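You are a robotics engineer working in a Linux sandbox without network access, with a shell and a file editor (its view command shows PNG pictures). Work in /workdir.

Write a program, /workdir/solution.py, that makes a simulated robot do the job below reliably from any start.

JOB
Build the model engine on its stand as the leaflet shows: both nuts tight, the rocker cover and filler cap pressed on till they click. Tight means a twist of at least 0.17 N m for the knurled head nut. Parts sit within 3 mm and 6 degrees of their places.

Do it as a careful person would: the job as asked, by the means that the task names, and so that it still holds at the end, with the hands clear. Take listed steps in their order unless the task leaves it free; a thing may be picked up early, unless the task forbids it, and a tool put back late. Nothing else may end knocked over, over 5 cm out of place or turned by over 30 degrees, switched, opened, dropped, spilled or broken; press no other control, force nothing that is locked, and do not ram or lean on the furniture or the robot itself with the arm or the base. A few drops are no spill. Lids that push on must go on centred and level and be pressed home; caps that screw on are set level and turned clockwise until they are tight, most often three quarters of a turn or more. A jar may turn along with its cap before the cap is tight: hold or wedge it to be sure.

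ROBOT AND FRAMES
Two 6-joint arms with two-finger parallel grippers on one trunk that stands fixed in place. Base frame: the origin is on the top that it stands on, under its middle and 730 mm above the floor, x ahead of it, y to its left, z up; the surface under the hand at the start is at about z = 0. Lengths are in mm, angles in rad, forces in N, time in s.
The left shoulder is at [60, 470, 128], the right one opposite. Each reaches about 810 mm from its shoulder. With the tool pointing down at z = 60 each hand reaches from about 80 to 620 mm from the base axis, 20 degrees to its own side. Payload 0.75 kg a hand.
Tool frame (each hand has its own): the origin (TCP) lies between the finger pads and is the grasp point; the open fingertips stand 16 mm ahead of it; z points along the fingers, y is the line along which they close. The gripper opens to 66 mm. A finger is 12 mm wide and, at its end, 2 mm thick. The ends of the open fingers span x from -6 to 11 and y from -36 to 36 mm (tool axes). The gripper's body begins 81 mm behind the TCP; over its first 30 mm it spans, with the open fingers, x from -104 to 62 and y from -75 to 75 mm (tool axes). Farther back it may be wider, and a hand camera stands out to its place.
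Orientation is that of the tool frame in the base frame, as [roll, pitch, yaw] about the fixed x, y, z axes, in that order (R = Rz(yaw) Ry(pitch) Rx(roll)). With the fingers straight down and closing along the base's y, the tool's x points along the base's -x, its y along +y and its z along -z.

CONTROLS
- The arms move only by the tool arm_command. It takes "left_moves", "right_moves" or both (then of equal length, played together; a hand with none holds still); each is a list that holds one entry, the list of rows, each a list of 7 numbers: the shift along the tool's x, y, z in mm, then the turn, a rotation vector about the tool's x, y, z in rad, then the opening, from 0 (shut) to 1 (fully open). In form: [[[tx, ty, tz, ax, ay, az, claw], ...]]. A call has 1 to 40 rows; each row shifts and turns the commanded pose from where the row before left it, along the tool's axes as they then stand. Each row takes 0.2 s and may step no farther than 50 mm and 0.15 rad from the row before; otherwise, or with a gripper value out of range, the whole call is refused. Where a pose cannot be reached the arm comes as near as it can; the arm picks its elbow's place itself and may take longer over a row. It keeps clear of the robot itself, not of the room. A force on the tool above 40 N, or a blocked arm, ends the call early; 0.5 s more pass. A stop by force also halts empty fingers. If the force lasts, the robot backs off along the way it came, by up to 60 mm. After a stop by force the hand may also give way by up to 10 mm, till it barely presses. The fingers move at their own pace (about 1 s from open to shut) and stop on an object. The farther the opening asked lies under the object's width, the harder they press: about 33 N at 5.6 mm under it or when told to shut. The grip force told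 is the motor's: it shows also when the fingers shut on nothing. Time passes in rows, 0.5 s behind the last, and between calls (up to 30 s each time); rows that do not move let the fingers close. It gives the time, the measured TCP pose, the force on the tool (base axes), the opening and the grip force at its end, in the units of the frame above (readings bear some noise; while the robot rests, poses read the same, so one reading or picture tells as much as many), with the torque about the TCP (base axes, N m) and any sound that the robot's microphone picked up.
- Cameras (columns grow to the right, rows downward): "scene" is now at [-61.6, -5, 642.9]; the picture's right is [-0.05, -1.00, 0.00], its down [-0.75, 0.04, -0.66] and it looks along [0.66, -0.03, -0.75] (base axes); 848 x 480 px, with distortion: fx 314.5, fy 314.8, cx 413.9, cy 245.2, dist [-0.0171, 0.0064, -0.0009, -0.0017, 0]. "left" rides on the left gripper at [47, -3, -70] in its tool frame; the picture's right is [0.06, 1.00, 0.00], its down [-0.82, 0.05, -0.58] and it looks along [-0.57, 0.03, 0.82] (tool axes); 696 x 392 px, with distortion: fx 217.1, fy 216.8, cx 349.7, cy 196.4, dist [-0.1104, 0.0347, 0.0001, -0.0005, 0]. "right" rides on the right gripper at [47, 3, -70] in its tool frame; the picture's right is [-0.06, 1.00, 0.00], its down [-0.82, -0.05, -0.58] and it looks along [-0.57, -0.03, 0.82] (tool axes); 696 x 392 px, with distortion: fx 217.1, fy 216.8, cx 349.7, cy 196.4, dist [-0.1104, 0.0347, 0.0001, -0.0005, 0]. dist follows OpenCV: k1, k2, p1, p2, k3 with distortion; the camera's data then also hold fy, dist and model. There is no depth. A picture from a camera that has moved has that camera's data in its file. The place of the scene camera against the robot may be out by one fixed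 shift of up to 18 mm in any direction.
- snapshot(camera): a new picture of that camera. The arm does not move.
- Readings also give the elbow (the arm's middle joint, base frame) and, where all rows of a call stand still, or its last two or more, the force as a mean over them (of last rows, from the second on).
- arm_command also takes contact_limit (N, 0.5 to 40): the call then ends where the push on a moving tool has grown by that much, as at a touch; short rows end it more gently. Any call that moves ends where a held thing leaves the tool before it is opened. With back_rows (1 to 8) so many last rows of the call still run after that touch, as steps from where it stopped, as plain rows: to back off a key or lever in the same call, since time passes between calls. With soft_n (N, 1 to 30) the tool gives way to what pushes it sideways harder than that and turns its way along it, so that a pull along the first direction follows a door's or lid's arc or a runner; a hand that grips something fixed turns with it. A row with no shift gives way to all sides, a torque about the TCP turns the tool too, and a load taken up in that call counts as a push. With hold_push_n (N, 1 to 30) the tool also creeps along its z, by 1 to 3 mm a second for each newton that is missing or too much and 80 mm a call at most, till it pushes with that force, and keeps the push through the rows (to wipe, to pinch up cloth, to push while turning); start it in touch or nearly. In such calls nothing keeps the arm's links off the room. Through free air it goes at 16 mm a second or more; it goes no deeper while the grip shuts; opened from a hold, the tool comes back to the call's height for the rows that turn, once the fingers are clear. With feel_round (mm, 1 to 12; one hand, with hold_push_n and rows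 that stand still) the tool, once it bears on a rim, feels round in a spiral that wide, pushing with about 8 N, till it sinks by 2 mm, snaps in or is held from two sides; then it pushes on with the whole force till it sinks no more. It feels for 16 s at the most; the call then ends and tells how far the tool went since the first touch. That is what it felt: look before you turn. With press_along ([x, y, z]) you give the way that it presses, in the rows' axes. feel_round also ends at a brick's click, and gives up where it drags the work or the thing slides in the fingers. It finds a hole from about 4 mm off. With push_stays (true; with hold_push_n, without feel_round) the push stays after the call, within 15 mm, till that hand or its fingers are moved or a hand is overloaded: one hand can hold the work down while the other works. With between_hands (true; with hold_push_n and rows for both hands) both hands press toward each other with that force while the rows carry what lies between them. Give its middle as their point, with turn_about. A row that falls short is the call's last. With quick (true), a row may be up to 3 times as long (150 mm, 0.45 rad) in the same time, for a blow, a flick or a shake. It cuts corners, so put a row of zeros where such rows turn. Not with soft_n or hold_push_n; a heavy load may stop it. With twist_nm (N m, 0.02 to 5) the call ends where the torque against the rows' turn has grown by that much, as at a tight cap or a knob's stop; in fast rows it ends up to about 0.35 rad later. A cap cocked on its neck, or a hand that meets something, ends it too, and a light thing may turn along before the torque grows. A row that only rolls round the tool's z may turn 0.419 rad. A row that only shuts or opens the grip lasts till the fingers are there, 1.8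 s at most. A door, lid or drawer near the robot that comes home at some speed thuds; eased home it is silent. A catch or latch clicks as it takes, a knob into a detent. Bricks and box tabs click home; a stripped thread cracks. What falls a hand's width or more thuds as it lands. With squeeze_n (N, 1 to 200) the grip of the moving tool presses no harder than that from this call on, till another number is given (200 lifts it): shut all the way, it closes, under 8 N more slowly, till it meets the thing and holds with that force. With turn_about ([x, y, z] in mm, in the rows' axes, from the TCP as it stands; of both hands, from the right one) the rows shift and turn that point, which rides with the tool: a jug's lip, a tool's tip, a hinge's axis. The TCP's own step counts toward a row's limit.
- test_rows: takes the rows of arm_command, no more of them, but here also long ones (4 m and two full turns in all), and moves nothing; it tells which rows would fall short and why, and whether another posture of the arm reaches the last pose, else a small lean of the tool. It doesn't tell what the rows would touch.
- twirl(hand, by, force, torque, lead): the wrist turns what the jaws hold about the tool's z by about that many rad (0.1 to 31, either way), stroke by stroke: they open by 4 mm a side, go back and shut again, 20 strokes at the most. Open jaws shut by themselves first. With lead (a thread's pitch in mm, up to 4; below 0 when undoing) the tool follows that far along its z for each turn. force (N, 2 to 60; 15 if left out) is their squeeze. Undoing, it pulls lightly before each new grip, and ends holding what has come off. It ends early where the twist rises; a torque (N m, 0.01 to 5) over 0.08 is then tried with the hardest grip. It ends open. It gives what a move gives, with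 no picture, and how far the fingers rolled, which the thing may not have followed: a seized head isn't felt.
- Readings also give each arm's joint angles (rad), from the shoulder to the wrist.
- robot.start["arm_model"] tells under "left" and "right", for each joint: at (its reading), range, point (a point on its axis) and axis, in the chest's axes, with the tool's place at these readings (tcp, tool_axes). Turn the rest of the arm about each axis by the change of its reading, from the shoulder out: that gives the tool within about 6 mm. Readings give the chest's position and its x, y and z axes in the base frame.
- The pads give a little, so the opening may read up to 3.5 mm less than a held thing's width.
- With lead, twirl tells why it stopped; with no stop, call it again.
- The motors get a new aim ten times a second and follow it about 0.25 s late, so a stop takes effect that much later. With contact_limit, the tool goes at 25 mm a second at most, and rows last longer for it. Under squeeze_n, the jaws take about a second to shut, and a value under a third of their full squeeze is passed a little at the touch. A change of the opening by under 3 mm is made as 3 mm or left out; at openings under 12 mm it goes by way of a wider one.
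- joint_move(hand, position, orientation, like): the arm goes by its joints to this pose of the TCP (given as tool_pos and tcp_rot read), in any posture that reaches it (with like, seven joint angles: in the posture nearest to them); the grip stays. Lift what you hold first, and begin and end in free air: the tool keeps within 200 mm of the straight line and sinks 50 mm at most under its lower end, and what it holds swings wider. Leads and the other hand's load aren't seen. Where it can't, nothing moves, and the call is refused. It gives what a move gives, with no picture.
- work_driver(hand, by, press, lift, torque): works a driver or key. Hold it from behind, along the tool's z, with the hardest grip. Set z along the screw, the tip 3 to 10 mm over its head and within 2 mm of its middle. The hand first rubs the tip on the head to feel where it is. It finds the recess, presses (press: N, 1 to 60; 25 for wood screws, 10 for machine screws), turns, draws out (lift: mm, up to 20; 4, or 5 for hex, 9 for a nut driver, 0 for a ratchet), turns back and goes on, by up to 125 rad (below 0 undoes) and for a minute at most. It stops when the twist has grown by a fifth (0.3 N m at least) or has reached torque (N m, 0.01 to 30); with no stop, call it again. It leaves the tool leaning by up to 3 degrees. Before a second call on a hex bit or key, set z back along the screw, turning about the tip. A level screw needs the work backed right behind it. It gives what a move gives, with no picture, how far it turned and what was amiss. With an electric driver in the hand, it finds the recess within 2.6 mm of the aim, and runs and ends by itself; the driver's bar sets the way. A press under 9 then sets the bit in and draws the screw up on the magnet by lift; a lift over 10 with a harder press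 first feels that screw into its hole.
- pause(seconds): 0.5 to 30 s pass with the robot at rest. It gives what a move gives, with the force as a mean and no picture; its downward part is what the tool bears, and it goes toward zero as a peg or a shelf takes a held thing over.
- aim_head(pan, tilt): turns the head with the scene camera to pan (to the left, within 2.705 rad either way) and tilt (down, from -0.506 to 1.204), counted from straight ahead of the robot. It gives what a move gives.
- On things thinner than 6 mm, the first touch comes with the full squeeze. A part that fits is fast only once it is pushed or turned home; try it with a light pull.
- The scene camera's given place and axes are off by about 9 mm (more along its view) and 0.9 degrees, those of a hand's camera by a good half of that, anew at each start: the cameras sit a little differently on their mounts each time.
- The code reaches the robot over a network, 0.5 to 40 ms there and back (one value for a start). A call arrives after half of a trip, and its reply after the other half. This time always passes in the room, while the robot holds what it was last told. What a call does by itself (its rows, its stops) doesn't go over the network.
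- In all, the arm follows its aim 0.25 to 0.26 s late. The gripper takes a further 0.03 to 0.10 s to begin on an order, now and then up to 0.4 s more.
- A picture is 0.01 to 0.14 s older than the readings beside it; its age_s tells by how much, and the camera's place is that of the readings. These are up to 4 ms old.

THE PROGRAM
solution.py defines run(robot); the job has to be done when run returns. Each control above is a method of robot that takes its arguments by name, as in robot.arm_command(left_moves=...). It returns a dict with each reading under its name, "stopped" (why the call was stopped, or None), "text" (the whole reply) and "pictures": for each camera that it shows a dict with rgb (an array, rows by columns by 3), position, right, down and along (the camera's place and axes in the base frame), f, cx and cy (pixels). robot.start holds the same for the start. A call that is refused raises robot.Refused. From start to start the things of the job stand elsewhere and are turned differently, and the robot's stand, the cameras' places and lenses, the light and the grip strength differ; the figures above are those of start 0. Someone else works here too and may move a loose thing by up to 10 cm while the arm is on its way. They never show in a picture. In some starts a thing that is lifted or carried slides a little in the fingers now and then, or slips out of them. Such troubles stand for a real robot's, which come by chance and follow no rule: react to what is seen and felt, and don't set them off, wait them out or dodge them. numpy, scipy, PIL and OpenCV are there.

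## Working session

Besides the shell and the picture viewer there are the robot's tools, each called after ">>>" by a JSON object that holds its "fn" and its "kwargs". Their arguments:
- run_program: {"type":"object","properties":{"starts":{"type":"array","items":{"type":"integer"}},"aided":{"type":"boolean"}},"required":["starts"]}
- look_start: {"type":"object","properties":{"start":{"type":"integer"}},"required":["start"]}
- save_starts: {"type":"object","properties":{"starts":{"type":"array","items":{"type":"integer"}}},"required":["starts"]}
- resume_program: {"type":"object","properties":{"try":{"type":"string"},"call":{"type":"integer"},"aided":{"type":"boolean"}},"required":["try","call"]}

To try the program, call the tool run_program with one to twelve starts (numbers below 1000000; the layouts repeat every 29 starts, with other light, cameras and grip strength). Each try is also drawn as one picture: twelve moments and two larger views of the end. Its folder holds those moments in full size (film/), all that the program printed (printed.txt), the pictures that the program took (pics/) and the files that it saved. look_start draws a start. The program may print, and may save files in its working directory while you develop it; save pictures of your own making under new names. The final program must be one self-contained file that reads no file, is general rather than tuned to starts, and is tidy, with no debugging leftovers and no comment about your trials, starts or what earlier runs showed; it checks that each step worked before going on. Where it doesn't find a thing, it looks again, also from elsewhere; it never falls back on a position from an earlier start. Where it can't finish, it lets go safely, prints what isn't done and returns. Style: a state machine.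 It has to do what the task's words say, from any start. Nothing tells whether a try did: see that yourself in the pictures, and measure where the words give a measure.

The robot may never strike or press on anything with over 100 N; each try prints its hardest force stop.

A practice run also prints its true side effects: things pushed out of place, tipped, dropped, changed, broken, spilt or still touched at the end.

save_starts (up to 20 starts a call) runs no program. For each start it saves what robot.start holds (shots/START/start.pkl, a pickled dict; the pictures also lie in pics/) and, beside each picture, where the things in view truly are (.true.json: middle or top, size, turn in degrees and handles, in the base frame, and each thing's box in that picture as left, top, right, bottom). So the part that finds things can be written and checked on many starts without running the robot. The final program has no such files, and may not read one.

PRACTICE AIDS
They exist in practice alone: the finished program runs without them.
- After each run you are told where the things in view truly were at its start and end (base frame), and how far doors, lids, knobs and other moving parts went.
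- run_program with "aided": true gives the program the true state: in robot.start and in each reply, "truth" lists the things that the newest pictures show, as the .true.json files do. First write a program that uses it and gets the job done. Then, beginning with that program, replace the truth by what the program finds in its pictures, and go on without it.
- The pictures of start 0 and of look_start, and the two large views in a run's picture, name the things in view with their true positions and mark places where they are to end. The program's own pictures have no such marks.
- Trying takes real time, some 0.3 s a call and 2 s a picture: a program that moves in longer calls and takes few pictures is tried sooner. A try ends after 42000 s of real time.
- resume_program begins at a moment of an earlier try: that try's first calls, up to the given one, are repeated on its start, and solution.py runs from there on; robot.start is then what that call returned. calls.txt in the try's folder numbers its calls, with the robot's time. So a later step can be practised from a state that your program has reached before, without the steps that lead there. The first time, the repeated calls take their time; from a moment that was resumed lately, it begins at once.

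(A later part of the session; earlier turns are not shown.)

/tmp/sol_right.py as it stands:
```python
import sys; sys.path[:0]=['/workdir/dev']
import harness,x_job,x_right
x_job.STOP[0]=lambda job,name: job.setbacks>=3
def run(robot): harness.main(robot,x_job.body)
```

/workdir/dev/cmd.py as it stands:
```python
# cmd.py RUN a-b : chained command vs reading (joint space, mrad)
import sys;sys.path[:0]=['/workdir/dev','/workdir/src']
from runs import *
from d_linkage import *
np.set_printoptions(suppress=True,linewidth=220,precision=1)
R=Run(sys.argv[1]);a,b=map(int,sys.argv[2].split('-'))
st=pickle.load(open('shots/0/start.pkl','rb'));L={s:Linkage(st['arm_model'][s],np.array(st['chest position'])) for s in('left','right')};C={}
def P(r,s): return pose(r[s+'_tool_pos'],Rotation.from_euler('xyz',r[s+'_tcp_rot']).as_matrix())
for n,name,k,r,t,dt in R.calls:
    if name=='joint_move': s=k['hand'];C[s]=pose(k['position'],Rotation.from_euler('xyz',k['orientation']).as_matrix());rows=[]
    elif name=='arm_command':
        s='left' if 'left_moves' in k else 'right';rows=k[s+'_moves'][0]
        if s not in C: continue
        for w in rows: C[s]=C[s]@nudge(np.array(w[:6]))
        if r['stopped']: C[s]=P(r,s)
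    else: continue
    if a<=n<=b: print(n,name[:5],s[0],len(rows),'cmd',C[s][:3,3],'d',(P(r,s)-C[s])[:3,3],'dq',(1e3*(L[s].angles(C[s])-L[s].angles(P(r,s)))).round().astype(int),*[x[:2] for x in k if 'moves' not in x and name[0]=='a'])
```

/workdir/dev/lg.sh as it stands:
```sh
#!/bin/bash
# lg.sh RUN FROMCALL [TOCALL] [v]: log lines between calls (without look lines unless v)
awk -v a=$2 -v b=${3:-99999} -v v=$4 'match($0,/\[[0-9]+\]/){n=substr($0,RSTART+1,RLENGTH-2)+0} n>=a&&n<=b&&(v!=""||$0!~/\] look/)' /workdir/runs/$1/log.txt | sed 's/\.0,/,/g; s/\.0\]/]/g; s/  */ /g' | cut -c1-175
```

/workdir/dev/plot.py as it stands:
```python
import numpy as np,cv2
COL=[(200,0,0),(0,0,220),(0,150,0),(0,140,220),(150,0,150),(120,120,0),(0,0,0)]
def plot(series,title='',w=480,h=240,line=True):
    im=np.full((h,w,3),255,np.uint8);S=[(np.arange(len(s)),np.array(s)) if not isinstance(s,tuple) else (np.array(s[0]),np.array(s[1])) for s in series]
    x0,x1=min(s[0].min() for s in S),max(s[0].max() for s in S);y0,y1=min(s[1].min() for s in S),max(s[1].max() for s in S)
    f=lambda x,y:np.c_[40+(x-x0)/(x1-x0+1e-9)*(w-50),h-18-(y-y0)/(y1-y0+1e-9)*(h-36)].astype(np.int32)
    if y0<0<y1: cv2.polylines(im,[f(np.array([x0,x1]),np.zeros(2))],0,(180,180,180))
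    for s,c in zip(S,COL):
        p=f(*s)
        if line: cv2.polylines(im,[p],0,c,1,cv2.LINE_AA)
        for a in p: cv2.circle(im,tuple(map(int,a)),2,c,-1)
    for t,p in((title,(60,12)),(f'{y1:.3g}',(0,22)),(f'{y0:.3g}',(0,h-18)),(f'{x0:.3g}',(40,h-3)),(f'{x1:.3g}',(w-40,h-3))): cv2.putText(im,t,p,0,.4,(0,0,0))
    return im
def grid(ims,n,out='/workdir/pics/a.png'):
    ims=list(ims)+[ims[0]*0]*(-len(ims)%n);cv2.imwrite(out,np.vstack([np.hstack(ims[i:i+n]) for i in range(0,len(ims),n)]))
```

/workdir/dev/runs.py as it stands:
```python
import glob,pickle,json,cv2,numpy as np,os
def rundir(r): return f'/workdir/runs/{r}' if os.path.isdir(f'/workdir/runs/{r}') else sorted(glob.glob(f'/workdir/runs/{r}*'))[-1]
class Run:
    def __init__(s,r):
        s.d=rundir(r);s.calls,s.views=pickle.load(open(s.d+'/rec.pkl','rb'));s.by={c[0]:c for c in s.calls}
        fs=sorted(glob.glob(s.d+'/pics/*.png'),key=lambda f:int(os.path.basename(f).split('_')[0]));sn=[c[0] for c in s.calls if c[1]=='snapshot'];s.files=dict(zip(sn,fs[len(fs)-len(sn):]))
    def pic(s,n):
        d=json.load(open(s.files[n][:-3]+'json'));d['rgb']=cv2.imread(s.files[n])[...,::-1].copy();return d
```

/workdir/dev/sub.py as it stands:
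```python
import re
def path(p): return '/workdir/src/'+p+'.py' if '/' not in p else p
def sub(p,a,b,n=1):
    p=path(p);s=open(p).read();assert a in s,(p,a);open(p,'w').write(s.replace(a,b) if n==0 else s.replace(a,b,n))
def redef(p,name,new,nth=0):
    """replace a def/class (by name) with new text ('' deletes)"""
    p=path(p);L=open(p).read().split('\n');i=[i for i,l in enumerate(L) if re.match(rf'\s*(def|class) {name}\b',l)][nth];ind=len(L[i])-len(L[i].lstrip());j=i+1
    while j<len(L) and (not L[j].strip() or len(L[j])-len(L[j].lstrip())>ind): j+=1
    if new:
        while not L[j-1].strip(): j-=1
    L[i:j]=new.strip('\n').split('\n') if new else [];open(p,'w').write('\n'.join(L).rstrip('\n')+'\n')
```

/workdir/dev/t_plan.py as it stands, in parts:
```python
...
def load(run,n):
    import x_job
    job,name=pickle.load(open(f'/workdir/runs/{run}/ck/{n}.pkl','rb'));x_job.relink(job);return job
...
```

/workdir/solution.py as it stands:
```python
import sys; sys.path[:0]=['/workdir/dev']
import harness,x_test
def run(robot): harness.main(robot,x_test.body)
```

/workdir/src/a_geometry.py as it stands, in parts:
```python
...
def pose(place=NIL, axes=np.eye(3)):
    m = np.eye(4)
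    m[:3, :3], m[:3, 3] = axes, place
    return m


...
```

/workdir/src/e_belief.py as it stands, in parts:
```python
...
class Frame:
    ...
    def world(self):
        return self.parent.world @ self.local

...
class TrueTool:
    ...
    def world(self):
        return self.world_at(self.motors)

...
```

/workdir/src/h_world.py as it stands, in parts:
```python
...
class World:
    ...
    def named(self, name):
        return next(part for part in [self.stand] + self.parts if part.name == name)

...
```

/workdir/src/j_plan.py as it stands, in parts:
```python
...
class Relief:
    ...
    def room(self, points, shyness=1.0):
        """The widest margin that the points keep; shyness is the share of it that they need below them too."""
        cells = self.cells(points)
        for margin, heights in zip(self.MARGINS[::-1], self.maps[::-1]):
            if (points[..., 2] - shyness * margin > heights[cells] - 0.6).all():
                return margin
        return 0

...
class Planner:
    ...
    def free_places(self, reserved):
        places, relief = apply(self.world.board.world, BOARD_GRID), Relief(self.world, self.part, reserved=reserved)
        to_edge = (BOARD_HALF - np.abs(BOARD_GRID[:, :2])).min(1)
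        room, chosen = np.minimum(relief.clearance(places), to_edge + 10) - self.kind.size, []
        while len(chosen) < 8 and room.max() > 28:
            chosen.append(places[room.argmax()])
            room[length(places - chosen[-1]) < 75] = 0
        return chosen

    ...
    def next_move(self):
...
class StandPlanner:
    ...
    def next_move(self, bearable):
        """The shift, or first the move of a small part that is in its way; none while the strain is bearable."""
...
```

```bash
cd /workdir; cat > /tmp/e.py <<'E'
import sys; sys.path[:0]=['/workdir/dev']
from sub import *
sub('j_plan','while len(chosen) < 8 and room.max() > 28:','while len(chosen) < 8 and room.max() > (28 if len(chosen) > 3 else 8):')
E
python3 /tmp/e.py; cat > /tmp/a.py <<'E'
import sys; sys.path[:0]=['/workdir/dev','/workdir/src']
from t_plan import *
job=load('025_start11',90);w=job.world;p=w.named('rocker cover');pl=Planner(w,p,w.stand.world@pose(107.5*Z))
print(pl.free_places(()));m=pl.next_move();print(m.cost,m.goal)
E
python3 /tmp/a.py; cp /tmp/sol_right.py solution.py; sed -n 1,189p src/f_picture.py
```

```text
[array([275.1, 262.6,   8.9]), array([ 259.5, -307.3,    8.9]), array([294.3, 182.4,   8.9]), array([253.6, 112.8,   8.9])]
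2.066018597724568 [[   0.9   -0.5    0.   259.5]
 [   0.5    0.9    0.  -307.3]
 [   0.     0.     1.     8.9]
 [   0.     0.     0.     1. ]]
from e_belief import *
# ----------------------------------------------------------------------------
# Pictures, and fitting a shape to one
# ----------------------------------------------------------------------------


def sample(image, pixels, how=cv2.INTER_LINEAR):
    return cv2.remap(image, np.asarray(pixels, np.float32), None, how, borderMode=cv2.BORDER_REPLICATE)


def contrast(change, inks):
    """How strongly a change of colour goes the way of each ink."""
    return np.where(inks == ANY, 0.8 * np.sqrt(np.einsum('...c,...c', change, change)),
                    1.7 * np.einsum('...c,...c', change, INKS[inks].astype(np.float32)))


class Picture:
    def __init__(self, data):
        self.rgb = cv2.GaussianBlur(np.asarray(data['rgb'], np.float32), (0, 0), 0.6)
        self.focal = np.array([data['f'], data.get('fy', data['f'])])
        self.middle = np.array([data['cx'], data['cy']])
        self.dist = np.array(data.get('dist', np.zeros(5)), float)
        self.size = np.array(self.rgb.shape[1::-1])
        self.blocked = np.zeros(self.rgb.shape[:2], np.uint8)
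        self.slopes = {}

    def project(self, points):
        x, y = (np.clip(points[..., i] / np.maximum(points[..., 2], 1e-3), -4, 4) for i in (0, 1))
        k1, k2, p1, p2, k3 = self.dist
        r = x * x + y * y
        radial = 1 + r * (k1 + r * (k2 + r * k3))
        return np.stack([x * radial + 2 * p1 * x * y + p2 * (r + 2 * x * x),
                         y * radial + 2 * p2 * x * y + p1 * (r + 2 * y * y)], -1) * self.focal + self.middle

    def rays(self, pixels):
        flat = (np.reshape(pixels, (-1, 1, 2)) - self.middle) / self.focal
        flat = cv2.undistortPointsIter(flat, np.eye(3), self.dist, None, None, (cv2.TERM_CRITERIA_COUNT, 30, 0))
        return np.c_[flat[:, 0], np.ones(len(flat))]

    def shows(self, points):
        """Which points of the camera's frame are in the picture and not behind the robot."""
        pixels = self.project(points)
        inside = (points[..., 2] > 10) & (pixels > 4).all(-1) & (pixels < self.size - 5).all(-1)
        column, row = pixels[inside].round().astype(int).T
        inside[inside] = self.blocked[row, column] == 0
        return inside

    def paint(self, mask, corners, grow=0):
        """Marks where a convex piece shows."""
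        corners = corners[corners[:, 2] > 1]
        if len(corners) > 2:
            hull = cv2.convexHull((8 * np.clip(self.project(corners), -3000, 3000)).round().astype(np.int32))
            cv2.fillConvexPoly(mask, hull, 1, shift=3)
            if grow:
                cv2.polylines(mask, [hull], True, 1, 2 * grow, shift=3)

    def slope(self, blur):
        if blur not in self.slopes:
            soft = cv2.GaussianBlur(np.sqrt(self.rgb), (0, 0), blur)
            self.slopes[blur] = [cv2.Sobel(soft, -1, 1 - i, i, scale=np.hypot(blur, 1) / 8) for i in (0, 1)]
        return self.slopes[blur]

    def edge_offsets(self, pixels, normals, inks, reach):
        """How far along each normal the likeliest edge lies, and how clear it is (0 to 1)."""
        steps = np.arange(-2 * np.ceil(reach + 1), 2 * np.ceil(reach + 1) + 1) / 2
        track = pixels[:, None] + normals[:, None] * steps[:, None]
        aside = normals[:, None, ::-1] * (1, -1)
        colour = sum(sample(self.rgb, track + k * aside, cv2.INTER_CUBIC) for k in (-1, 0, 1)) / 3
        fall = np.maximum(contrast(colour[:, :-2] - colour[:, 2:], inks[:, None]), 0)
        before, at, after = fall[:, :-2], fall[:, 1:-1], fall[:, 2:]
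        merit = np.sqrt(at) * np.exp(-0.5 * (steps[2:-2] / reach) ** 2) * ((at > before) & (at >= after))
        best = np.arange(len(pixels)), merit.argmax(1)
        between = (before - after)[best] / np.minimum((before - 2 * at + after)[best], -1e-6) / 4
        clear = np.clip((at[best] - 3) / (3 + 0.07 * colour.mean((1, 2))), 0, 1) * (merit[best] > 0)
        return steps[2:-2][best[1]] + np.clip(between, -0.5, 0.5), clear


class Outline:
    """A shape's visible edge points in a picture, and how they move with a twist of the shape."""

    def __init__(self, picture, shape, relative, others):
        eye = inverse(relative)[:3, 3]
        points, shown = shape.edges(eye)
        shown[shown] = ~shape.hides(points[shown] + unit(eye - points[shown]), eye, -0.7)
        self.facing = shown.sum()
        shown &= picture.shows(apply(relative, points))
        for other, placed, grow in others:
            into = inverse(placed)
            shown[shown] = ~other.hides(apply(into @ relative, points[shown] + 2 * unit(eye - points[shown])),
                                        into[:3, 3], grow)
        self.picture, self.points, self.rows = picture, points[shown], shape.rows[shown]
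        self.inks = self.rows[:, 13].astype(int)
        self.place(relative)

    def place(self, relative):
        seen = apply(relative, self.points)
        self.pixels = self.picture.project(seen)
        shift = (self.picture.project(seen + 0.01 * relative[:3, :3].T[:, None]) - self.pixels).transpose(1, 2, 0) * 100
        self.motion = np.concatenate([shift, cross(self.points[:, None], shift)], 2)
        self.normals = unit(np.einsum('nij,nj->ni', shift, self.rows[:, 3:6]))[:, ::-1] * (-1, 1)
        self.scale = self.picture.focal[0] / length(seen)

    def scores(self, pixels, pick, blur):
        """How well the picked points lie on edges of their kind, for many sets of pixels."""
        gx, gy = (sample(g, pixels) for g in self.picture.slope(blur))
        nx, ny = self.normals[pick].astype(np.float32).T[..., None]
        askew = gx * ny - gy * nx
        along = contrast(-gx * nx - gy * ny, self.inks[pick]) - 0.7 * np.sqrt(np.einsum('...c,...c', askew, askew))
        return np.clip(along / 0.8, 0, 1).mean(1)


def widened(doubt):
    return 1.5 * doubt + np.diag(spread(0.6, 0.4) ** 2)


class Fit:
    """A shape drawn onto the edges of a picture from a first guess, and held back by a prior."""

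    FEWEST = 14
    good = False

    def __init__(self, picture, shape, prior, doubt, guess, others, reaches):
        self.relative, self.share, self.count, self.surprise = guess, 0.0, 0, 0.0
        stiffness = np.linalg.inv(widened(doubt))
        for turn, reach in enumerate(reaches):
            if turn % 2 == 0:
                self.outline = outline = Outline(picture, shape, self.relative, others)
                self.count = len(outline.points)
                if self.count < self.FEWEST:
                    return
                edge = np.unique(outline.rows[:, 14], return_inverse=True)[1]
                noise = 0.3 ** 2 + np.bincount(edge)[edge] / 3 * (0.2 ** 2 + (0.1 * outline.scale) ** 2)
            outline.place(self.relative)
            offsets, clear = picture.edge_offsets(outline.pixels, outline.normals, outline.inks, reach)
            slope = np.einsum('ni,nij->nj', outline.normals, outline.motion)
            drift, step = twist_of(inverse(prior) @ self.relative), np.zeros(6)
            for tolerance in reach * np.array([1.0, 0.6, 0.5]):
                trust = clear / (1 + ((offsets - slope @ step) / tolerance) ** 2) ** 2 / noise
                self.weight, pull = slope.T @ (slope * trust[:, None]), slope.T @ (trust * offsets)
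                step = np.linalg.solve(self.weight + stiffness, pull - stiffness @ drift)
            self.relative = self.relative @ nudge(step)
        self.shift = twist_of(inverse(prior) @ self.relative)
        self.pull = (self.weight + stiffness) @ self.shift
        self.hits = clear * np.exp(-0.5 * ((offsets - slope @ step) / (0.55 + 0.1 * outline.scale)) ** 2)
        self.share = self.hits.mean()
        self.allow_for_flaws()
        change = np.linalg.solve(np.eye(6) + self.weight @ doubt, self.pull)
        self.surprise = np.sqrt(max(change @ doubt @ change, 0))

    def allow_for_flaws(self):
        """No shape is exact, so its pose is trusted only so far, and less where few of its edges agree."""
        middle = self.outline.points.mean(0)
        size = np.sqrt(((self.outline.points - middle) ** 2).sum(1).mean())
        slip = (0.05 + 0.1 / self.outline.scale.mean()) / max(self.share, 0.1)
        view = inverse(self.relative)[:3, 3] - middle
        root = adjoint(pose(middle)) @ np.c_[np.diag([1, 1, 1] + [2 / size] * 3), np.r_[0.7 * view / size, NIL]] * slip
        damping = np.linalg.inv(np.eye(6) + self.weight @ root @ root.T)
        self.weight, self.pull = damping @ self.weight, damping @ self.pull


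def best_fit(picture, shape, prior, doubt, others):
    """Tries a grid of poses over all that the prior allows, and refines the best few."""
    outline = Outline(picture, shape, prior, others)
    count = len(outline.points)
    if count < Fit.FEWEST:
        return Fit(picture, shape, prior, doubt, prior, others, (1.5,))
    sizes, axes = np.linalg.eigh(widened(doubt))
    root = axes * np.sqrt(np.maximum(sizes, 0))
    _, sway, modes = np.linalg.svd(outline.motion.reshape(-1, 6) @ root / np.sqrt(count), full_matrices=False)
    if sway[0] < 1.3:
        return Fit(picture, shape, prior, doubt, prior, others, (3, 2, 1.5))
    step = 1.5
    while np.prod(2 * np.round(2.7 * sway / step) + 1) > 6000:
        step *= 1.15
    levels = [np.arange(-n, n + 1) * step for n in np.round(2.7 * sway / step)]
    grid = lattice(*levels)
    grid = grid[length(grid / (sway + 1e-9)) < 3.4]
    twists = grid / (sway + 1e-9) @ modes @ root.T
    pick = np.unique(np.linspace(0, count - 1, 110).astype(int))
    moved = outline.points[pick] @ Rotation.from_rotvec(twists[:, 3:]).as_matrix().transpose(0, 2, 1)
    scores = outline.scores(picture.project(apply(prior, moved + twists[:, None, :3])), pick, max(1, round(step / 2.5)))
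    scores -= 0.003 * length(grid / (sway + 1e-9)) ** 2
    fits, top = [], scores.max()
    while not fits or (len(fits) < 3 and scores.max() > max(0.75 * top, 0)):
        best = scores.argmax()
        fits.append(Fit(picture, shape, prior, doubt, prior @ nudge(twists[best]), others,
                        (step + 2, step + 1, 3, 2, 1.5)))
        scores[length(grid - grid[best]) < 2.1 * step] = -1
    return max(fits, key=lambda fit: fit.share * min(1, fit.count / (0.7 * count)) - 0.003 * fit.surprise ** 2)
```

>>> {"fn": "run_program", "kwargs": {"starts": [30,49,31,36,41,50], "aided": true}}

```text
start 30: the program ran to its end; ended at 210 s after 136 calls; force stops 0; side effects: none; picture: runs/027_start30/film.png
truly, at the start (base frame, mm): engine display stand middle [362.0, -39.0, 70.0], turned -90.0 degrees; model engine block middle [477.0, 165.0, 30.0], turned -90.0 degrees; model piston middle [538.0, 208.0, 12.0], turned 149.0 degrees; model piston middle [246.0, 354.0, 10.0], turned 3.0 degrees; model piston middle [462.0, 353.0, 10.0], turned 179.0 degrees; model piston middle [206.0, 103.0, 21.0], turned -42.0 degrees; model head gasket middle [392.0, 165.0, 19.0], turned -90.0 degrees; model cylinder head middle [461.0, -252.0, 28.0], turned -90.0 degrees; model air cleaner middle [353.0, -255.0, 18.0], turned 146.0 degrees; model exhaust stack middle [335.0, -387.0, 39.0], turned -18.0 degrees; model radiator core middle [452.0, 283.0, 54.0], turned -90.0 degrees; model oil filter middle [288.0, 197.0, 26.0], turned 82.0 degrees; knurled head nut middle [242.0, -359.0, 16.0], turned 175.0 degrees; knurled head nut middle [380.0, -359.0, 16.0], turned -161.0 degrees; model rocker cover middle [234.0, -62.0, 21.0], turned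 -122.0 degrees; model filler cap middle [500.0, -445.0, 7.0], turned -148.0 degrees
truly, at the end (base frame, mm): engine display stand middle [362.0, -39.0, 70.0], turned -90.0 degrees; model engine block middle [477.0, 165.0, 30.0], turned -90.0 degrees; model piston middle [538.0, 208.0, 12.0], turned 149.0 degrees; model piston middle [262.0, 274.0, 21.0], turned 45.0 degrees; model piston middle [330.0, 285.0, 21.0], turned -151.0 degrees; model piston middle [206.0, 103.0, 21.0], turned -42.0 degrees; model head gasket middle [392.0, 165.0, 19.0], turned -90.0 degrees; model cylinder head middle [461.0, -252.0, 28.0], turned -90.0 degrees; model air cleaner middle [353.0, -255.0, 18.0], turned 146.0 degrees; model exhaust stack middle [335.0, -387.0, 39.0], turned -18.0 degrees; model radiator core middle [452.0, 283.0, 54.0], turned -90.0 degrees; model oil filter middle [288.0, 197.0, 26.0], turned 82.0 degrees; knurled head nut middle [242.0, -359.0, 16.0], turned 175.0 degrees; knurled head nut middle [380.0, -359.0, 16.0], turned -161.0 degrees; model rocker cover middle [234.0, -62.0, 21.0], turned -122.0 degrees; model filler cap middle [500.0, -445.0, 7.0], turned -148.0 degrees
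LEFT ['radiator', 'oil filter', 'block', 'piston', 'piston', 'piston', 'piston', 'gasket', 'head', 'nut', 'nut', 'rocker cover', 'filler cap', 'exhaust stack', 'air cleaner']

start 49: the program ran to its end; ended at 246 s after 225 calls; force stops 0; side effects: none; picture: runs/027_start49/film.png
truly, at the start (base frame, mm): engine display stand middle [379.0, -38.0, 70.0], turned 56.0 degrees; model engine block middle [477.0, 165.0, 30.0], turned -90.0 degrees; model piston middle [259.0, 175.0, 21.0], turned 180.0 degrees; model piston middle [539.0, 221.0, 12.0], turned -175.0 degrees; model piston middle [203.0, -25.0, 21.0], turned 168.0 degrees; model piston middle [266.0, 331.0, 21.0], turned 100.0 degrees; model head gasket middle [392.0, 165.0, 19.0], turned -90.0 degrees; model cylinder head middle [461.0, -252.0, 28.0], turned -90.0 degrees; model air cleaner middle [441.0, -407.0, 18.0], turned -77.0 degrees; model exhaust stack middle [171.0, -297.0, 9.0], turned -92.0 degrees; model radiator core middle [452.0, 283.0, 54.0], turned -90.0 degrees; model oil filter middle [416.0, 320.0, 26.0], turned 92.0 degrees; knurled head nut middle [366.0, -405.0, 16.0], turned 72.0 degrees; knurled head nut middle [353.0, -277.0, 16.0], turned 120.0 degrees; model rocker cover middle [291.0, -324.0, 21.0], turned -89.0 degrees; model filler cap middle [214.0, -62.0, 16.0], turned 36.0 degrees
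truly, at the end (base frame, mm): engine display stand middle [338.0, -24.0, 70.0], turned 67.0 degrees; model engine block middle [477.0, 165.0, 30.0], turned -90.0 degrees; model piston middle [269.0, 270.0, 21.0], turned -175.0 degrees; model piston middle [539.0, 221.0, 12.0], turned -175.0 degrees; model piston middle [203.0, -25.0, 21.0], turned 168.0 degrees; model piston middle [266.0, 331.0, 21.0], turned 100.0 degrees; model head gasket middle [392.0, 165.0, 19.0], turned -90.0 degrees; model cylinder head middle [461.0, -252.0, 28.0], turned -90.0 degrees; model air cleaner middle [441.0, -407.0, 18.0], turned -77.0 degrees; model exhaust stack middle [276.0, -196.0, 39.0], turned -150.0 degrees; model radiator core middle [452.0, 283.0, 54.0], turned -90.0 degrees; model oil filter middle [251.0, 83.0, 26.0], turned 77.0 degrees; knurled head nut middle [366.0, -405.0, 16.0], turned 72.0 degrees; knurled head nut middle [353.0, -277.0, 16.0], turned 120.0 degrees; model rocker cover middle [291.0, -324.0, 21.0], turned -89.0 degrees; model filler cap middle [214.0, -62.0, 16.0], turned 36.0 degrees
LEFT ['radiator', 'oil filter', 'block', 'piston', 'piston', 'piston', 'piston', 'gasket', 'head', 'nut', 'nut', 'rocker cover', 'filler cap', 'exhaust stack', 'air cleaner'] the fingers did not close on the exhaust stack

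start 31: the program ran to its end; ended at 350 s after 191 calls; force stops 0; side effects: none; picture: runs/027_start31/film.png
truly, at the start (base frame, mm): engine display stand middle [261.0, -163.0, 69.0], turned -6.0 degrees; model engine block middle [477.0, 165.0, 30.0], turned -90.0 degrees; model piston middle [207.0, 18.0, 21.0], turned 165.0 degrees; model piston middle [232.0, -45.0, 21.0], turned -72.0 degrees; model piston middle [223.0, 285.0, 21.0], turned -176.0 degrees; model piston middle [271.0, 306.0, 21.0], turned 178.0 degrees; model head gasket middle [392.0, 165.0, 19.0], turned -90.0 degrees; model cylinder head middle [461.0, -252.0, 28.0], turned -90.0 degrees; model air cleaner middle [295.0, -361.0, 18.0], turned 63.0 degrees; model exhaust stack middle [387.0, -274.0, 39.0], turned 19.0 degrees; model radiator core middle [452.0, 283.0, 54.0], turned -90.0 degrees; model oil filter middle [264.0, 108.0, 26.0], turned 72.0 degrees; knurled head nut middle [396.0, -458.0, 7.0], turned -106.0 degrees; knurled head nut middle [336.0, -281.0, 16.0], turned 149.0 degrees; model rocker cover middle [210.0, -301.0, 21.0], turned -17.0 degrees; model filler cap middle [470.0, -378.0, 16.0], turned 121.0 degrees
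truly, at the end (base frame, mm): engine display stand middle [250.0, -107.0, 69.0], turned -29.0 degrees; model engine block middle [477.0, 165.0, 30.0], turned -90.0 degrees; model piston middle [207.0, 18.0, 21.0], turned 165.0 degrees; model piston middle [271.0, 34.0, 21.0], turned -72.0 degrees; model piston middle [223.0, 285.0, 21.0], turned -176.0 degrees; model piston middle [271.0, 306.0, 21.0], turned 178.0 degrees; model head gasket middle [392.0, 165.0, 19.0], turned -90.0 degrees; model cylinder head middle [461.0, -252.0, 28.0], turned -90.0 degrees; model air cleaner middle [295.0, -361.0, 18.0], turned 63.0 degrees; model exhaust stack middle [387.0, -274.0, 39.0], turned 19.0 degrees; model radiator core middle [452.0, 283.0, 54.0], turned -90.0 degrees; model oil filter middle [264.0, 108.0, 26.0], turned 72.0 degrees; knurled head nut middle [452.0, -98.0, 16.0], turned 158.0 degrees; knurled head nut middle [336.0, -281.0, 16.0], turned 149.0 degrees; model rocker cover middle [210.0, -301.0, 21.0], turned -17.0 degrees; model filler cap middle [470.0, -378.0, 16.0], turned 121.0 degrees
LEFT ['radiator', 'oil filter', 'block', 'piston', 'piston', 'piston', 'piston', 'gasket', 'head', 'nut', 'nut', 'rocker cover', 'filler cap', 'exhaust stack', 'air cleaner']

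start 36: the program ran to its end; ended at 193 s after 119 calls; force stops 0; side effects: none; picture: runs/027_start36/film.png
truly, at the start (base frame, mm): engine display stand middle [376.0, -32.0, 70.0], turned -179.0 degrees; model engine block middle [471.0, 182.0, 30.0], turned 83.0 degrees; model piston middle [269.0, 78.0, 21.0], turned -140.0 degrees; model piston middle [229.0, 267.0, 21.0], turned 64.0 degrees; model piston middle [272.0, 287.0, 21.0], turned 75.0 degrees; model piston middle [510.0, 310.0, 21.0], turned 89.0 degrees; model head gasket middle [392.0, 165.0, 19.0], turned -90.0 degrees; model cylinder head middle [461.0, -252.0, 28.0], turned -90.0 degrees; model air cleaner middle [333.0, -349.0, 18.0], turned 169.0 degrees; model exhaust stack middle [269.0, -127.0, 39.0], turned 104.0 degrees; model radiator core middle [452.0, 283.0, 54.0], turned -90.0 degrees; model oil filter middle [176.0, 103.0, 10.0], turned -90.0 degrees; knurled head nut middle [299.0, -288.0, 16.0], turned -50.0 degrees; knurled head nut middle [304.0, -403.0, 16.0], turned -83.0 degrees; model rocker cover middle [360.0, -227.0, 21.0], turned -90.0 degrees; model filler cap middle [231.0, -71.0, 16.0], turned 108.0 degrees
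truly, at the end (base frame, mm): engine display stand middle [358.0, -41.0, 70.0], turned 164.0 degrees; model engine block middle [471.0, 182.0, 30.0], turned 83.0 degrees; model piston middle [269.0, 78.0, 21.0], turned -140.0 degrees; model piston middle [229.0, 267.0, 21.0], turned 64.0 degrees; model piston middle [272.0, 287.0, 21.0], turned 75.0 degrees; model piston middle [510.0, 310.0, 21.0], turned 89.0 degrees; model head gasket middle [392.0, 165.0, 19.0], turned -90.0 degrees; model cylinder head middle [461.0, -252.0, 28.0], turned -90.0 degrees; model air cleaner middle [333.0, -349.0, 18.0], turned 169.0 degrees; model exhaust stack middle [269.0, -127.0, 39.0], turned 104.0 degrees; model radiator core middle [452.0, 283.0, 54.0], turned -90.0 degrees; model oil filter middle [283.0, 174.0, 26.0], turned 150.0 degrees; knurled head nut middle [299.0, -288.0, 16.0], turned -50.0 degrees; knurled head nut middle [304.0, -403.0, 16.0], turned -83.0 degrees; model rocker cover middle [360.0, -227.0, 21.0], turned -90.0 degrees; model filler cap middle [231.0, -71.0, 16.0], turned 108.0 degrees
LEFT ['radiator', 'oil filter', 'block', 'piston', 'piston', 'piston', 'piston', 'gasket', 'head', 'nut', 'nut', 'rocker cover', 'filler cap', 'exhaust stack', 'air cleaner'] the arm fell short

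start 41: the program ran to its end; ended at 422 s after 191 calls; force stops 0; side effects: none; picture: runs/027_start41/film.png
truly, at the start (base frame, mm): engine display stand middle [362.0, -39.0, 70.0], turned -90.0 degrees; model engine block middle [477.0, 165.0, 30.0], turned -90.0 degrees; model piston middle [305.0, 117.0, 21.0], turned 11.0 degrees; model piston middle [177.0, 23.0, 10.0], turned 90.0 degrees; model piston middle [274.0, 351.0, 12.0], turned -11.0 degrees; model piston middle [263.0, 225.0, 21.0], turned -23.0 degrees; model head gasket middle [392.0, 165.0, 19.0], turned -90.0 degrees; model cylinder head middle [461.0, -252.0, 28.0], turned -90.0 degrees; model air cleaner middle [361.0, -433.0, 16.0], turned 13.0 degrees; model exhaust stack middle [305.0, -350.0, 39.0], turned 23.0 degrees; model radiator core middle [452.0, 283.0, 54.0], turned -90.0 degrees; model oil filter middle [254.0, -30.0, 26.0], turned 171.0 degrees; knurled head nut middle [274.0, 44.0, 16.0], turned -1.0 degrees; knurled head nut middle [209.0, -73.0, 16.0], turned -118.0 degrees; model rocker cover middle [445.0, -383.0, 21.0], turned -151.0 degrees; model filler cap middle [286.0, -408.0, 16.0], turned 92.0 degrees
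truly, at the end (base frame, mm): engine display stand middle [362.0, -39.0, 70.0], turned -90.0 degrees; model engine block middle [477.0, 165.0, 30.0], turned -90.0 degrees; model piston middle [305.0, 117.0, 21.0], turned 11.0 degrees; model piston middle [253.0, 154.0, 21.0], turned 152.0 degrees; model piston middle [274.0, 351.0, 12.0], turned -11.0 degrees; model piston middle [263.0, 225.0, 21.0], turned -23.0 degrees; model head gasket middle [392.0, 165.0, 19.0], turned -90.0 degrees; model cylinder head middle [461.0, -252.0, 28.0], turned -90.0 degrees; model air cleaner middle [351.0, -294.0, 18.0], turned 137.0 degrees; model exhaust stack middle [305.0, -350.0, 39.0], turned 24.0 degrees; model radiator core middle [452.0, 283.0, 54.0], turned -90.0 degrees; model oil filter middle [254.0, -30.0, 26.0], turned 171.0 degrees; knurled head nut middle [274.0, 44.0, 16.0], turned 0.0 degrees; knurled head nut middle [209.0, -73.0, 16.0], turned -118.0 degrees; model rocker cover middle [445.0, -383.0, 21.0], turned -150.0 degrees; model filler cap middle [286.0, -408.0, 16.0], turned 92.0 degrees
LEFT ['radiator', 'oil filter', 'block', 'piston', 'piston', 'piston', 'piston', 'gasket', 'head', 'nut', 'nut', 'rocker cover', 'filler cap', 'exhaust stack', 'air cleaner']

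start 50: the program ran to its end; ended at 224 s after 115 calls; force stops 0; side effects: none; picture: runs/027_start50/film.png
truly, at the start (base frame, mm): engine display stand middle [362.0, -35.0, 70.0], turned 53.0 degrees; model engine block middle [477.0, 165.0, 30.0], turned -90.0 degrees; model piston middle [295.0, 194.0, 21.0], turned 15.0 degrees; model piston middle [330.0, 316.0, 21.0], turned -111.0 degrees; model piston middle [242.0, 214.0, 21.0], turned -127.0 degrees; model piston middle [317.0, 238.0, 21.0], turned 104.0 degrees; model head gasket middle [392.0, 165.0, 19.0], turned -90.0 degrees; model cylinder head middle [461.0, -252.0, 28.0], turned -90.0 degrees; model air cleaner middle [508.0, -354.0, 18.0], turned 170.0 degrees; model exhaust stack middle [282.0, -368.0, 39.0], turned -84.0 degrees; model radiator core middle [452.0, 283.0, 54.0], turned -90.0 degrees; model oil filter middle [203.0, 2.0, 26.0], turned 72.0 degrees; knurled head nut middle [222.0, -366.0, 16.0], turned 96.0 degrees; knurled head nut middle [343.0, -404.0, 16.0], turned 133.0 degrees; model rocker cover middle [475.0, -440.0, 19.0], turned -92.0 degrees; model filler cap middle [382.0, -318.0, 16.0], turned -62.0 degrees
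truly, at the end (base frame, mm): engine display stand middle [320.0, -21.0, 70.0], turned 54.0 degrees; model engine block middle [477.0, 165.0, 30.0], turned -90.0 degrees; model piston middle [295.0, 194.0, 21.0], turned 15.0 degrees; model piston middle [330.0, 316.0, 21.0], turned -111.0 degrees; model piston middle [242.0, 214.0, 21.0], turned -127.0 degrees; model piston middle [317.0, 238.0, 21.0], turned 104.0 degrees; model head gasket middle [392.0, 165.0, 19.0], turned -90.0 degrees; model cylinder head middle [461.0, -252.0, 28.0], turned -90.0 degrees; model air cleaner middle [508.0, -354.0, 18.0], turned 170.0 degrees; model exhaust stack middle [282.0, -368.0, 39.0], turned -84.0 degrees; model radiator core middle [452.0, 283.0, 54.0], turned -90.0 degrees; model oil filter middle [203.0, 2.0, 26.0], turned 72.0 degrees; knurled head nut middle [222.0, -366.0, 16.0], turned 96.0 degrees; knurled head nut middle [343.0, -404.0, 16.0], turned 133.0 degrees; model rocker cover middle [293.0, -245.0, 21.0], turned 46.0 degrees; model filler cap middle [382.0, -318.0, 16.0], turned -62.0 degrees
LEFT ['radiator', 'oil filter', 'block', 'piston', 'piston', 'piston', 'piston', 'gasket', 'head', 'nut', 'nut', 'rocker cover', 'filler cap', 'exhaust stack', 'air cleaner']
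```

```bash
cd /workdir; for s in 30 49 31 36 41 50; do echo "-- $s"; dev/brief.sh 027_start$s | grep -v "^Given" | sed 's/adiator//' | tr '\n' ' '; echo; done
```

```text
-- 30
++++++ SEARCH[27,t60]i+i+i+i+i+i+i+ii+iiii+iii+ [95]  l5.3 [47,45]  SET_DOWN[107,t166] [115]  l4.4 [43,45]  SET_DOWN[126,t192] FINISH[135,t205] END 136 209.8 280 34 
-- 49
++++++ SEARCH[27,t60]i+i+i+i+i+i+i+i+i+i+ [52]  r5.4 [10,10]  DRAG[61,t120] [66]  l2.6 [7,8]  SET_DOWN[78,t144] [107]  r5.7 [47,45]  [135]  r5.0 [31,52]  [159]  r5.6 [46,45]  !!the fingers did not close on the exhaust stack RECOVER[169,t184] SEARCH[172,t188]ii+ [206]  r5.6 [46,45]  SET_DOWN[217,t232] FINISH[224,t242] END 225 245.7 371 44 
-- 31
++++++ SEARCH[27,t62]i+i+i+i+i+i+i+ii+i+iiiiiiiiii+ [97]  l1.1 [0,0]  SET_DOWN[109,t238] [117]  r5.5 [9,9]  DRAG[127,t262] [132]  r2.9 [9,9]  DRAG[141,t280] [151]  r9.9 [45,45]  SET_DOWN[162,t300] [170]  l4.5 [47,45]  SET_DOWN[182,t331] FINISH[190,t345] END 191 349.8 483 57 
-- 36
++++++ SEARCH[27,t58]i+i+i+i+i+i+i+i+i+i+ [55]  r3.8 [10,10]  DRAG[65,t134] [74]  r5.1 [42,45]  !!the arm fell short RECOVER[77,t146] [86]  r5.2 [43,45]  !!the arm fell short RECOVER[89,t154] [98]  l5.2 [44,45]  SET_DOWN[110,t177] FINISH[118,t189] END 119 192.6 272 37 
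-- 41
++++++ SEARCH[27,t58]i+i+i+i+ii+i+ii+i+i+iiiiiiiiiiiiiiiii+ [151]  l4.9 [36,52]  SET_DOWN[162,t375] [170]  r2.0 [19,8]  SET_DOWN[182,t406] FINISH[190,t418] END 191 421.5 489 60 
-- 50
++++++ SEARCH[27,t60]i+i+i+i+i+i+i+ii+ii+iiiiiiii+ [80]  r4.4 [10,10]  DRAG[89,t186] [94]  r1.6 [0,10]  SET_DOWN[105,t207] FINISH[114,t221] END 115 224.1 319 40 
```

```bash
cd /workdir; dev/lg.sh 027_start49 107 224 v | cut -c1-150; python3 dev/ov.py 027_start49 107-222 -z 1.5 -p stack -c 5 -s 250; python3 dev/cmd.py 027_start36 74-78;  dev/lg.sh 027_start31 127 145 | grep drag
```

```text
 [107] test_rows None {'every row is in reach': ''}
== [107] t=155 real=251 PICK radiator me [ 172.7 -295.6 9.1] z9.4 y2.7 T90.6 | true [171, -297, 9] [-3, 21] y-92.0 T90
 move exhaust stack right cost 5.7 mounts False lean [47, 45] goal [ 273.4 -194.8 8.9] T0
 [110] look r stack:54,0.60,1.0 cover:116,0.88,0.8
 [112] look r stack:68,0.62,4.6 cover:93,0.83,0.6
== [112] t=166 real=261 CHOOSE radiator me [ 157.5 -294.4 20.3] z17.1 y179.7 T83.9 | true [171, -297, 9] [-3, 21] y-92.0 T90
 [116] test_rows None {'every row is in reach': ''}
 [117] test_rows None {'every row is in reach': ''}
 [118] test_rows None {'every row is in reach': ''}
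 [119] test_rows None {'every row is in reach': ''}
 [120] test_rows None {'every row is in reach': ''}
 [121] test_rows None {'every row is in reach': ''}
 [123] test_rows None {'every row is in reach': ''}
 [125] test_rows None {'every row is in reach': ''}
 [127] test_rows None {'every row is in reach': ''}
 [129] test_rows None {'every row is in reach': ''}
 [131] test_rows None {'every row is in reach': ''}
 [132] test_rows None {'every row is in reach': ''}
 [133] test_rows None {'every row is in reach': ''}
 [134] test_rows None {'every row is in reach': ''}
 [135] test_rows None {'every row is in reach': ''}
== [135] t=166 real=267 PICK radiator me [ 157.5 -294.4 20.3] z17.1 y179.7 T83.9 | true [171, -297, 9] [-3, 21] y-92.0 T90
 move exhaust stack right cost 5.0 mounts False lean [31, 52] goal [ 273.2 -194.8 8.9] T0
 [137] look r stack:68,0.61,4.0 cover:85,0.78,0.6
== [137] t=170 real=270 CHOOSE radiator me [ 171.1 -295.1 11.7] z11.4 y-162.8 T89.4 | true [171, -297, 9] [-3, 21] y-92.0 T90
 [138] test_rows None {'every row is in reach': ''}
 [141] test_rows None {'every row is in reach': ''}
 [142] test_rows None {'every row is in reach': ''}
 [143] test_rows None {'every row is in reach': ''}
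 [146] test_rows None {'every row is in reach': ''}
 [148] test_rows None {'every row is in reach': ''}
 [150] test_rows None {'every row is in reach': ''}
 [153] test_rows None {'every row is in reach': ''}
 [155] test_rows None {'every row is in reach': ''}
 [157] test_rows None {'every row is in reach': ''}
 [158] test_rows None {'every row is in reach': ''}
 [159] test_rows None {'every row is in reach': ''}
== [159] t=170 real=276 PICK radiator me [ 171.1 -295.1 11.7] z11.4 y-162.8 T89.4 | true [171, -297, 9] [-3, 21] y-92.0 T90
 move exhaust stack right cost 5.6 mounts False lean [46, 45] goal [ 273.3 -194.8 8.9] T0
 [161] look r stack:53,0.63,0.7 cover:101,0.85,0.6
 [163] look r stack:67,0.65,4.3 cover:83,0.78,0.4
 [165] look r stack:66,0.58,0.9 cover:81,0.78,1.5
Setback: the fingers did not close on the exhaust stack
== [169] t=184 real=289 RECOVER radiator me [ 168.6 -293.4 18.9] z11.9 y178.0 T76.7 | true [171, -297, 9] [-3, 21] y-92.0 T90
== [172] t=188 real=293 SEARCH radiator me [ 168.6 -293.4 18.9] z11.9 y178.0 T76.7 | true [171, -297, 9] [-3, 21] y-92.0 T90
 [174] look s board:270,0.97,0.3 stand:371,0.90,0.9 diator:136,0.69,0.5 block:292,0.88,0.4 gasket:224,0.91,0.3 head:302,0.84,0.2 cover:120,0.86,0.7
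 inspect [275.6 271.3 13.9]
 [176] look l board:98,0.51,0.3 gasket:224,0.78,1.0
 sight [('exhaust stack', 0, 0.24), ('exhaust stack', 180, 0.1)]
 [178] look l board:37,0.89,0.8
 sight [('exhaust stack', 0, 0.18), ('exhaust stack', 0, 0.13), ('exhaust stack', 180, 0.12), ('exhaust stack', 180, 0.1)]
 [180] look l board:72,0.65,1.0
 sight [('exhaust stack', 0, 0.16), ('exhaust stack', 180, 0.13), ('exhaust stack', 180, 0.12), ('exhaust stack', 0, 0.12)]
 inspect [ 197.9 -281. 13.9]
 [183] look r board:146,0.64,0.8 cover:38,0.97,0.9
 sight [('exhaust stack', 90, 0.46), ('exhaust stack', 90, 0.28)]
 [185] look r board:51,0.90,0.4 cover:29,0.95,1.1
 sight [('exhaust stack', 90, 0.36), ('exhaust stack', 90, 0.35), ('exhaust stack', 90, 0.24), ('exhaust stack', 90, 0.2)]
 ADOPT exhaust stack 0.36 True me [ 174.2 -293.4 9.9] z9.4 y-177.4 T89.0 | true [172, -295, 9] [-4, 21] y-91.0 T90
== [185] t=217 real=323 CHOOSE radiator me [ 174.2 -293.4 9.9] z9.4 y-177.4 T89.0 | true [172, -295, 9] [-4, 21] y-91.0 T90
 [186] test_rows None {'every row is in reach': ''}
 [188] test_rows None {'every row is in reach': ''}
 [189] test_rows None {'every row is in reach': ''}
 [191] test_rows None {'every row is in reach': ''}
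 [193] test_rows None {'every row is in reach': ''}
 [195] test_rows None {'every row is in reach': ''}
 [196] test_rows None {'every row is in reach': ''}
 [197] test_rows None {'every row is in reach': ''}
 [199] test_rows None {'every row is in reach': ''}
 [201] test_rows None {'every row is in reach': ''}
 [203] test_rows None {'every row is in reach': ''}
 [204] test_rows None {'every row is in reach': ''}
 [205] test_rows None {'every row is in reach': ''}
 [206] test_rows None {'every row is in reach': ''}
== [206] t=217 real=328 PICK radiator me [ 174.2 -293.4 9.9] z9.4 y-177.4 T89.0 | true [172, -295, 9] [-4, 21] y-91.0 T90
 move exhaust stack right cost 5.6 mounts False lean [46, 45] goal [ 273.8 -194.6 8.9] T0
 [208] look r stack:54,0.59,0.8 cover:117,0.88,0.6
 [210] look r stack:66,0.68,4.6 cover:92,0.83,0.4
 [212] look r stack:66,0.57,2.1 cover:76,0.79,1.6
 [215] look r stack:24,0.64,3.1 cover:32,0.75,0.2
 [217] look r stack:26,0.64,2.3 cover:31,0.92,0.4
== [217] t=232 real=343 SET_DOWN radiator me [ 170.9 -292.8 53.6] z46.0 y-178.3 T75.4 | true [172, -297, 44] [31, 57] y-89.0 T90
 [219] look r stack:68,0.53,4.0 stand:51,0.82,1.1 cover:51,0.91,1.1
 sink 4.0 F0 -> 17.5 [-186.6 54.9 0.4] [-1. 0.1 13. ]
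 [224] look r stack:89,0.61,1.5 stand:21,0.50,0.3
== [224] t=242 real=368 CHOOSE radiator me [ 277.3 -194.1 38.9] z8.9 y166.1 T0.1 | true [276, -196, 39] [9, 69] y-150.0 T0
MISSING []
== [224] t=242 real=368 FINISH radiator me [ 277.3 -194.1 38.9] z8.9 y166.1 T0.1 | true [276, -196, 39] [9, 69] y-150.0 T0
Given up (the fingers did not close on the exhaust stack). Not done: radiator, oil filter, block, piston, piston, piston, piston, gasket, head, nut, n
END 225 245.7 371 44
75 arm_c r 14 cmd [157.4 104.7  82.1] d [ 0.1 -0.1 -6.4] dq [  2 -13   7  -7  -2  10]
77 arm_c r 3 cmd [158.4 103.8  54.2] d [-0.5 -0.3 11.7] dq [  6  18  18 -28 -17  47]
 drag F3 [-21.2 35. 0. ] [-13.7 21.7 1.4] [ 1.7 -6.8 3.2]
 drag F3 [-13.7 21.7 0. ] [-1.4 5.3 1.5] [-0.8 -6.5 0.3]
 drag F3 [ 7.3 29. 0. ] [ 3.1 14.3 0.5] [ -3. -10.9 1.6]
 drag F3 [ 3.1 14.3 0. ] [0.3 5.2 1.4] [ -3.9 -11.6 3.6]
```

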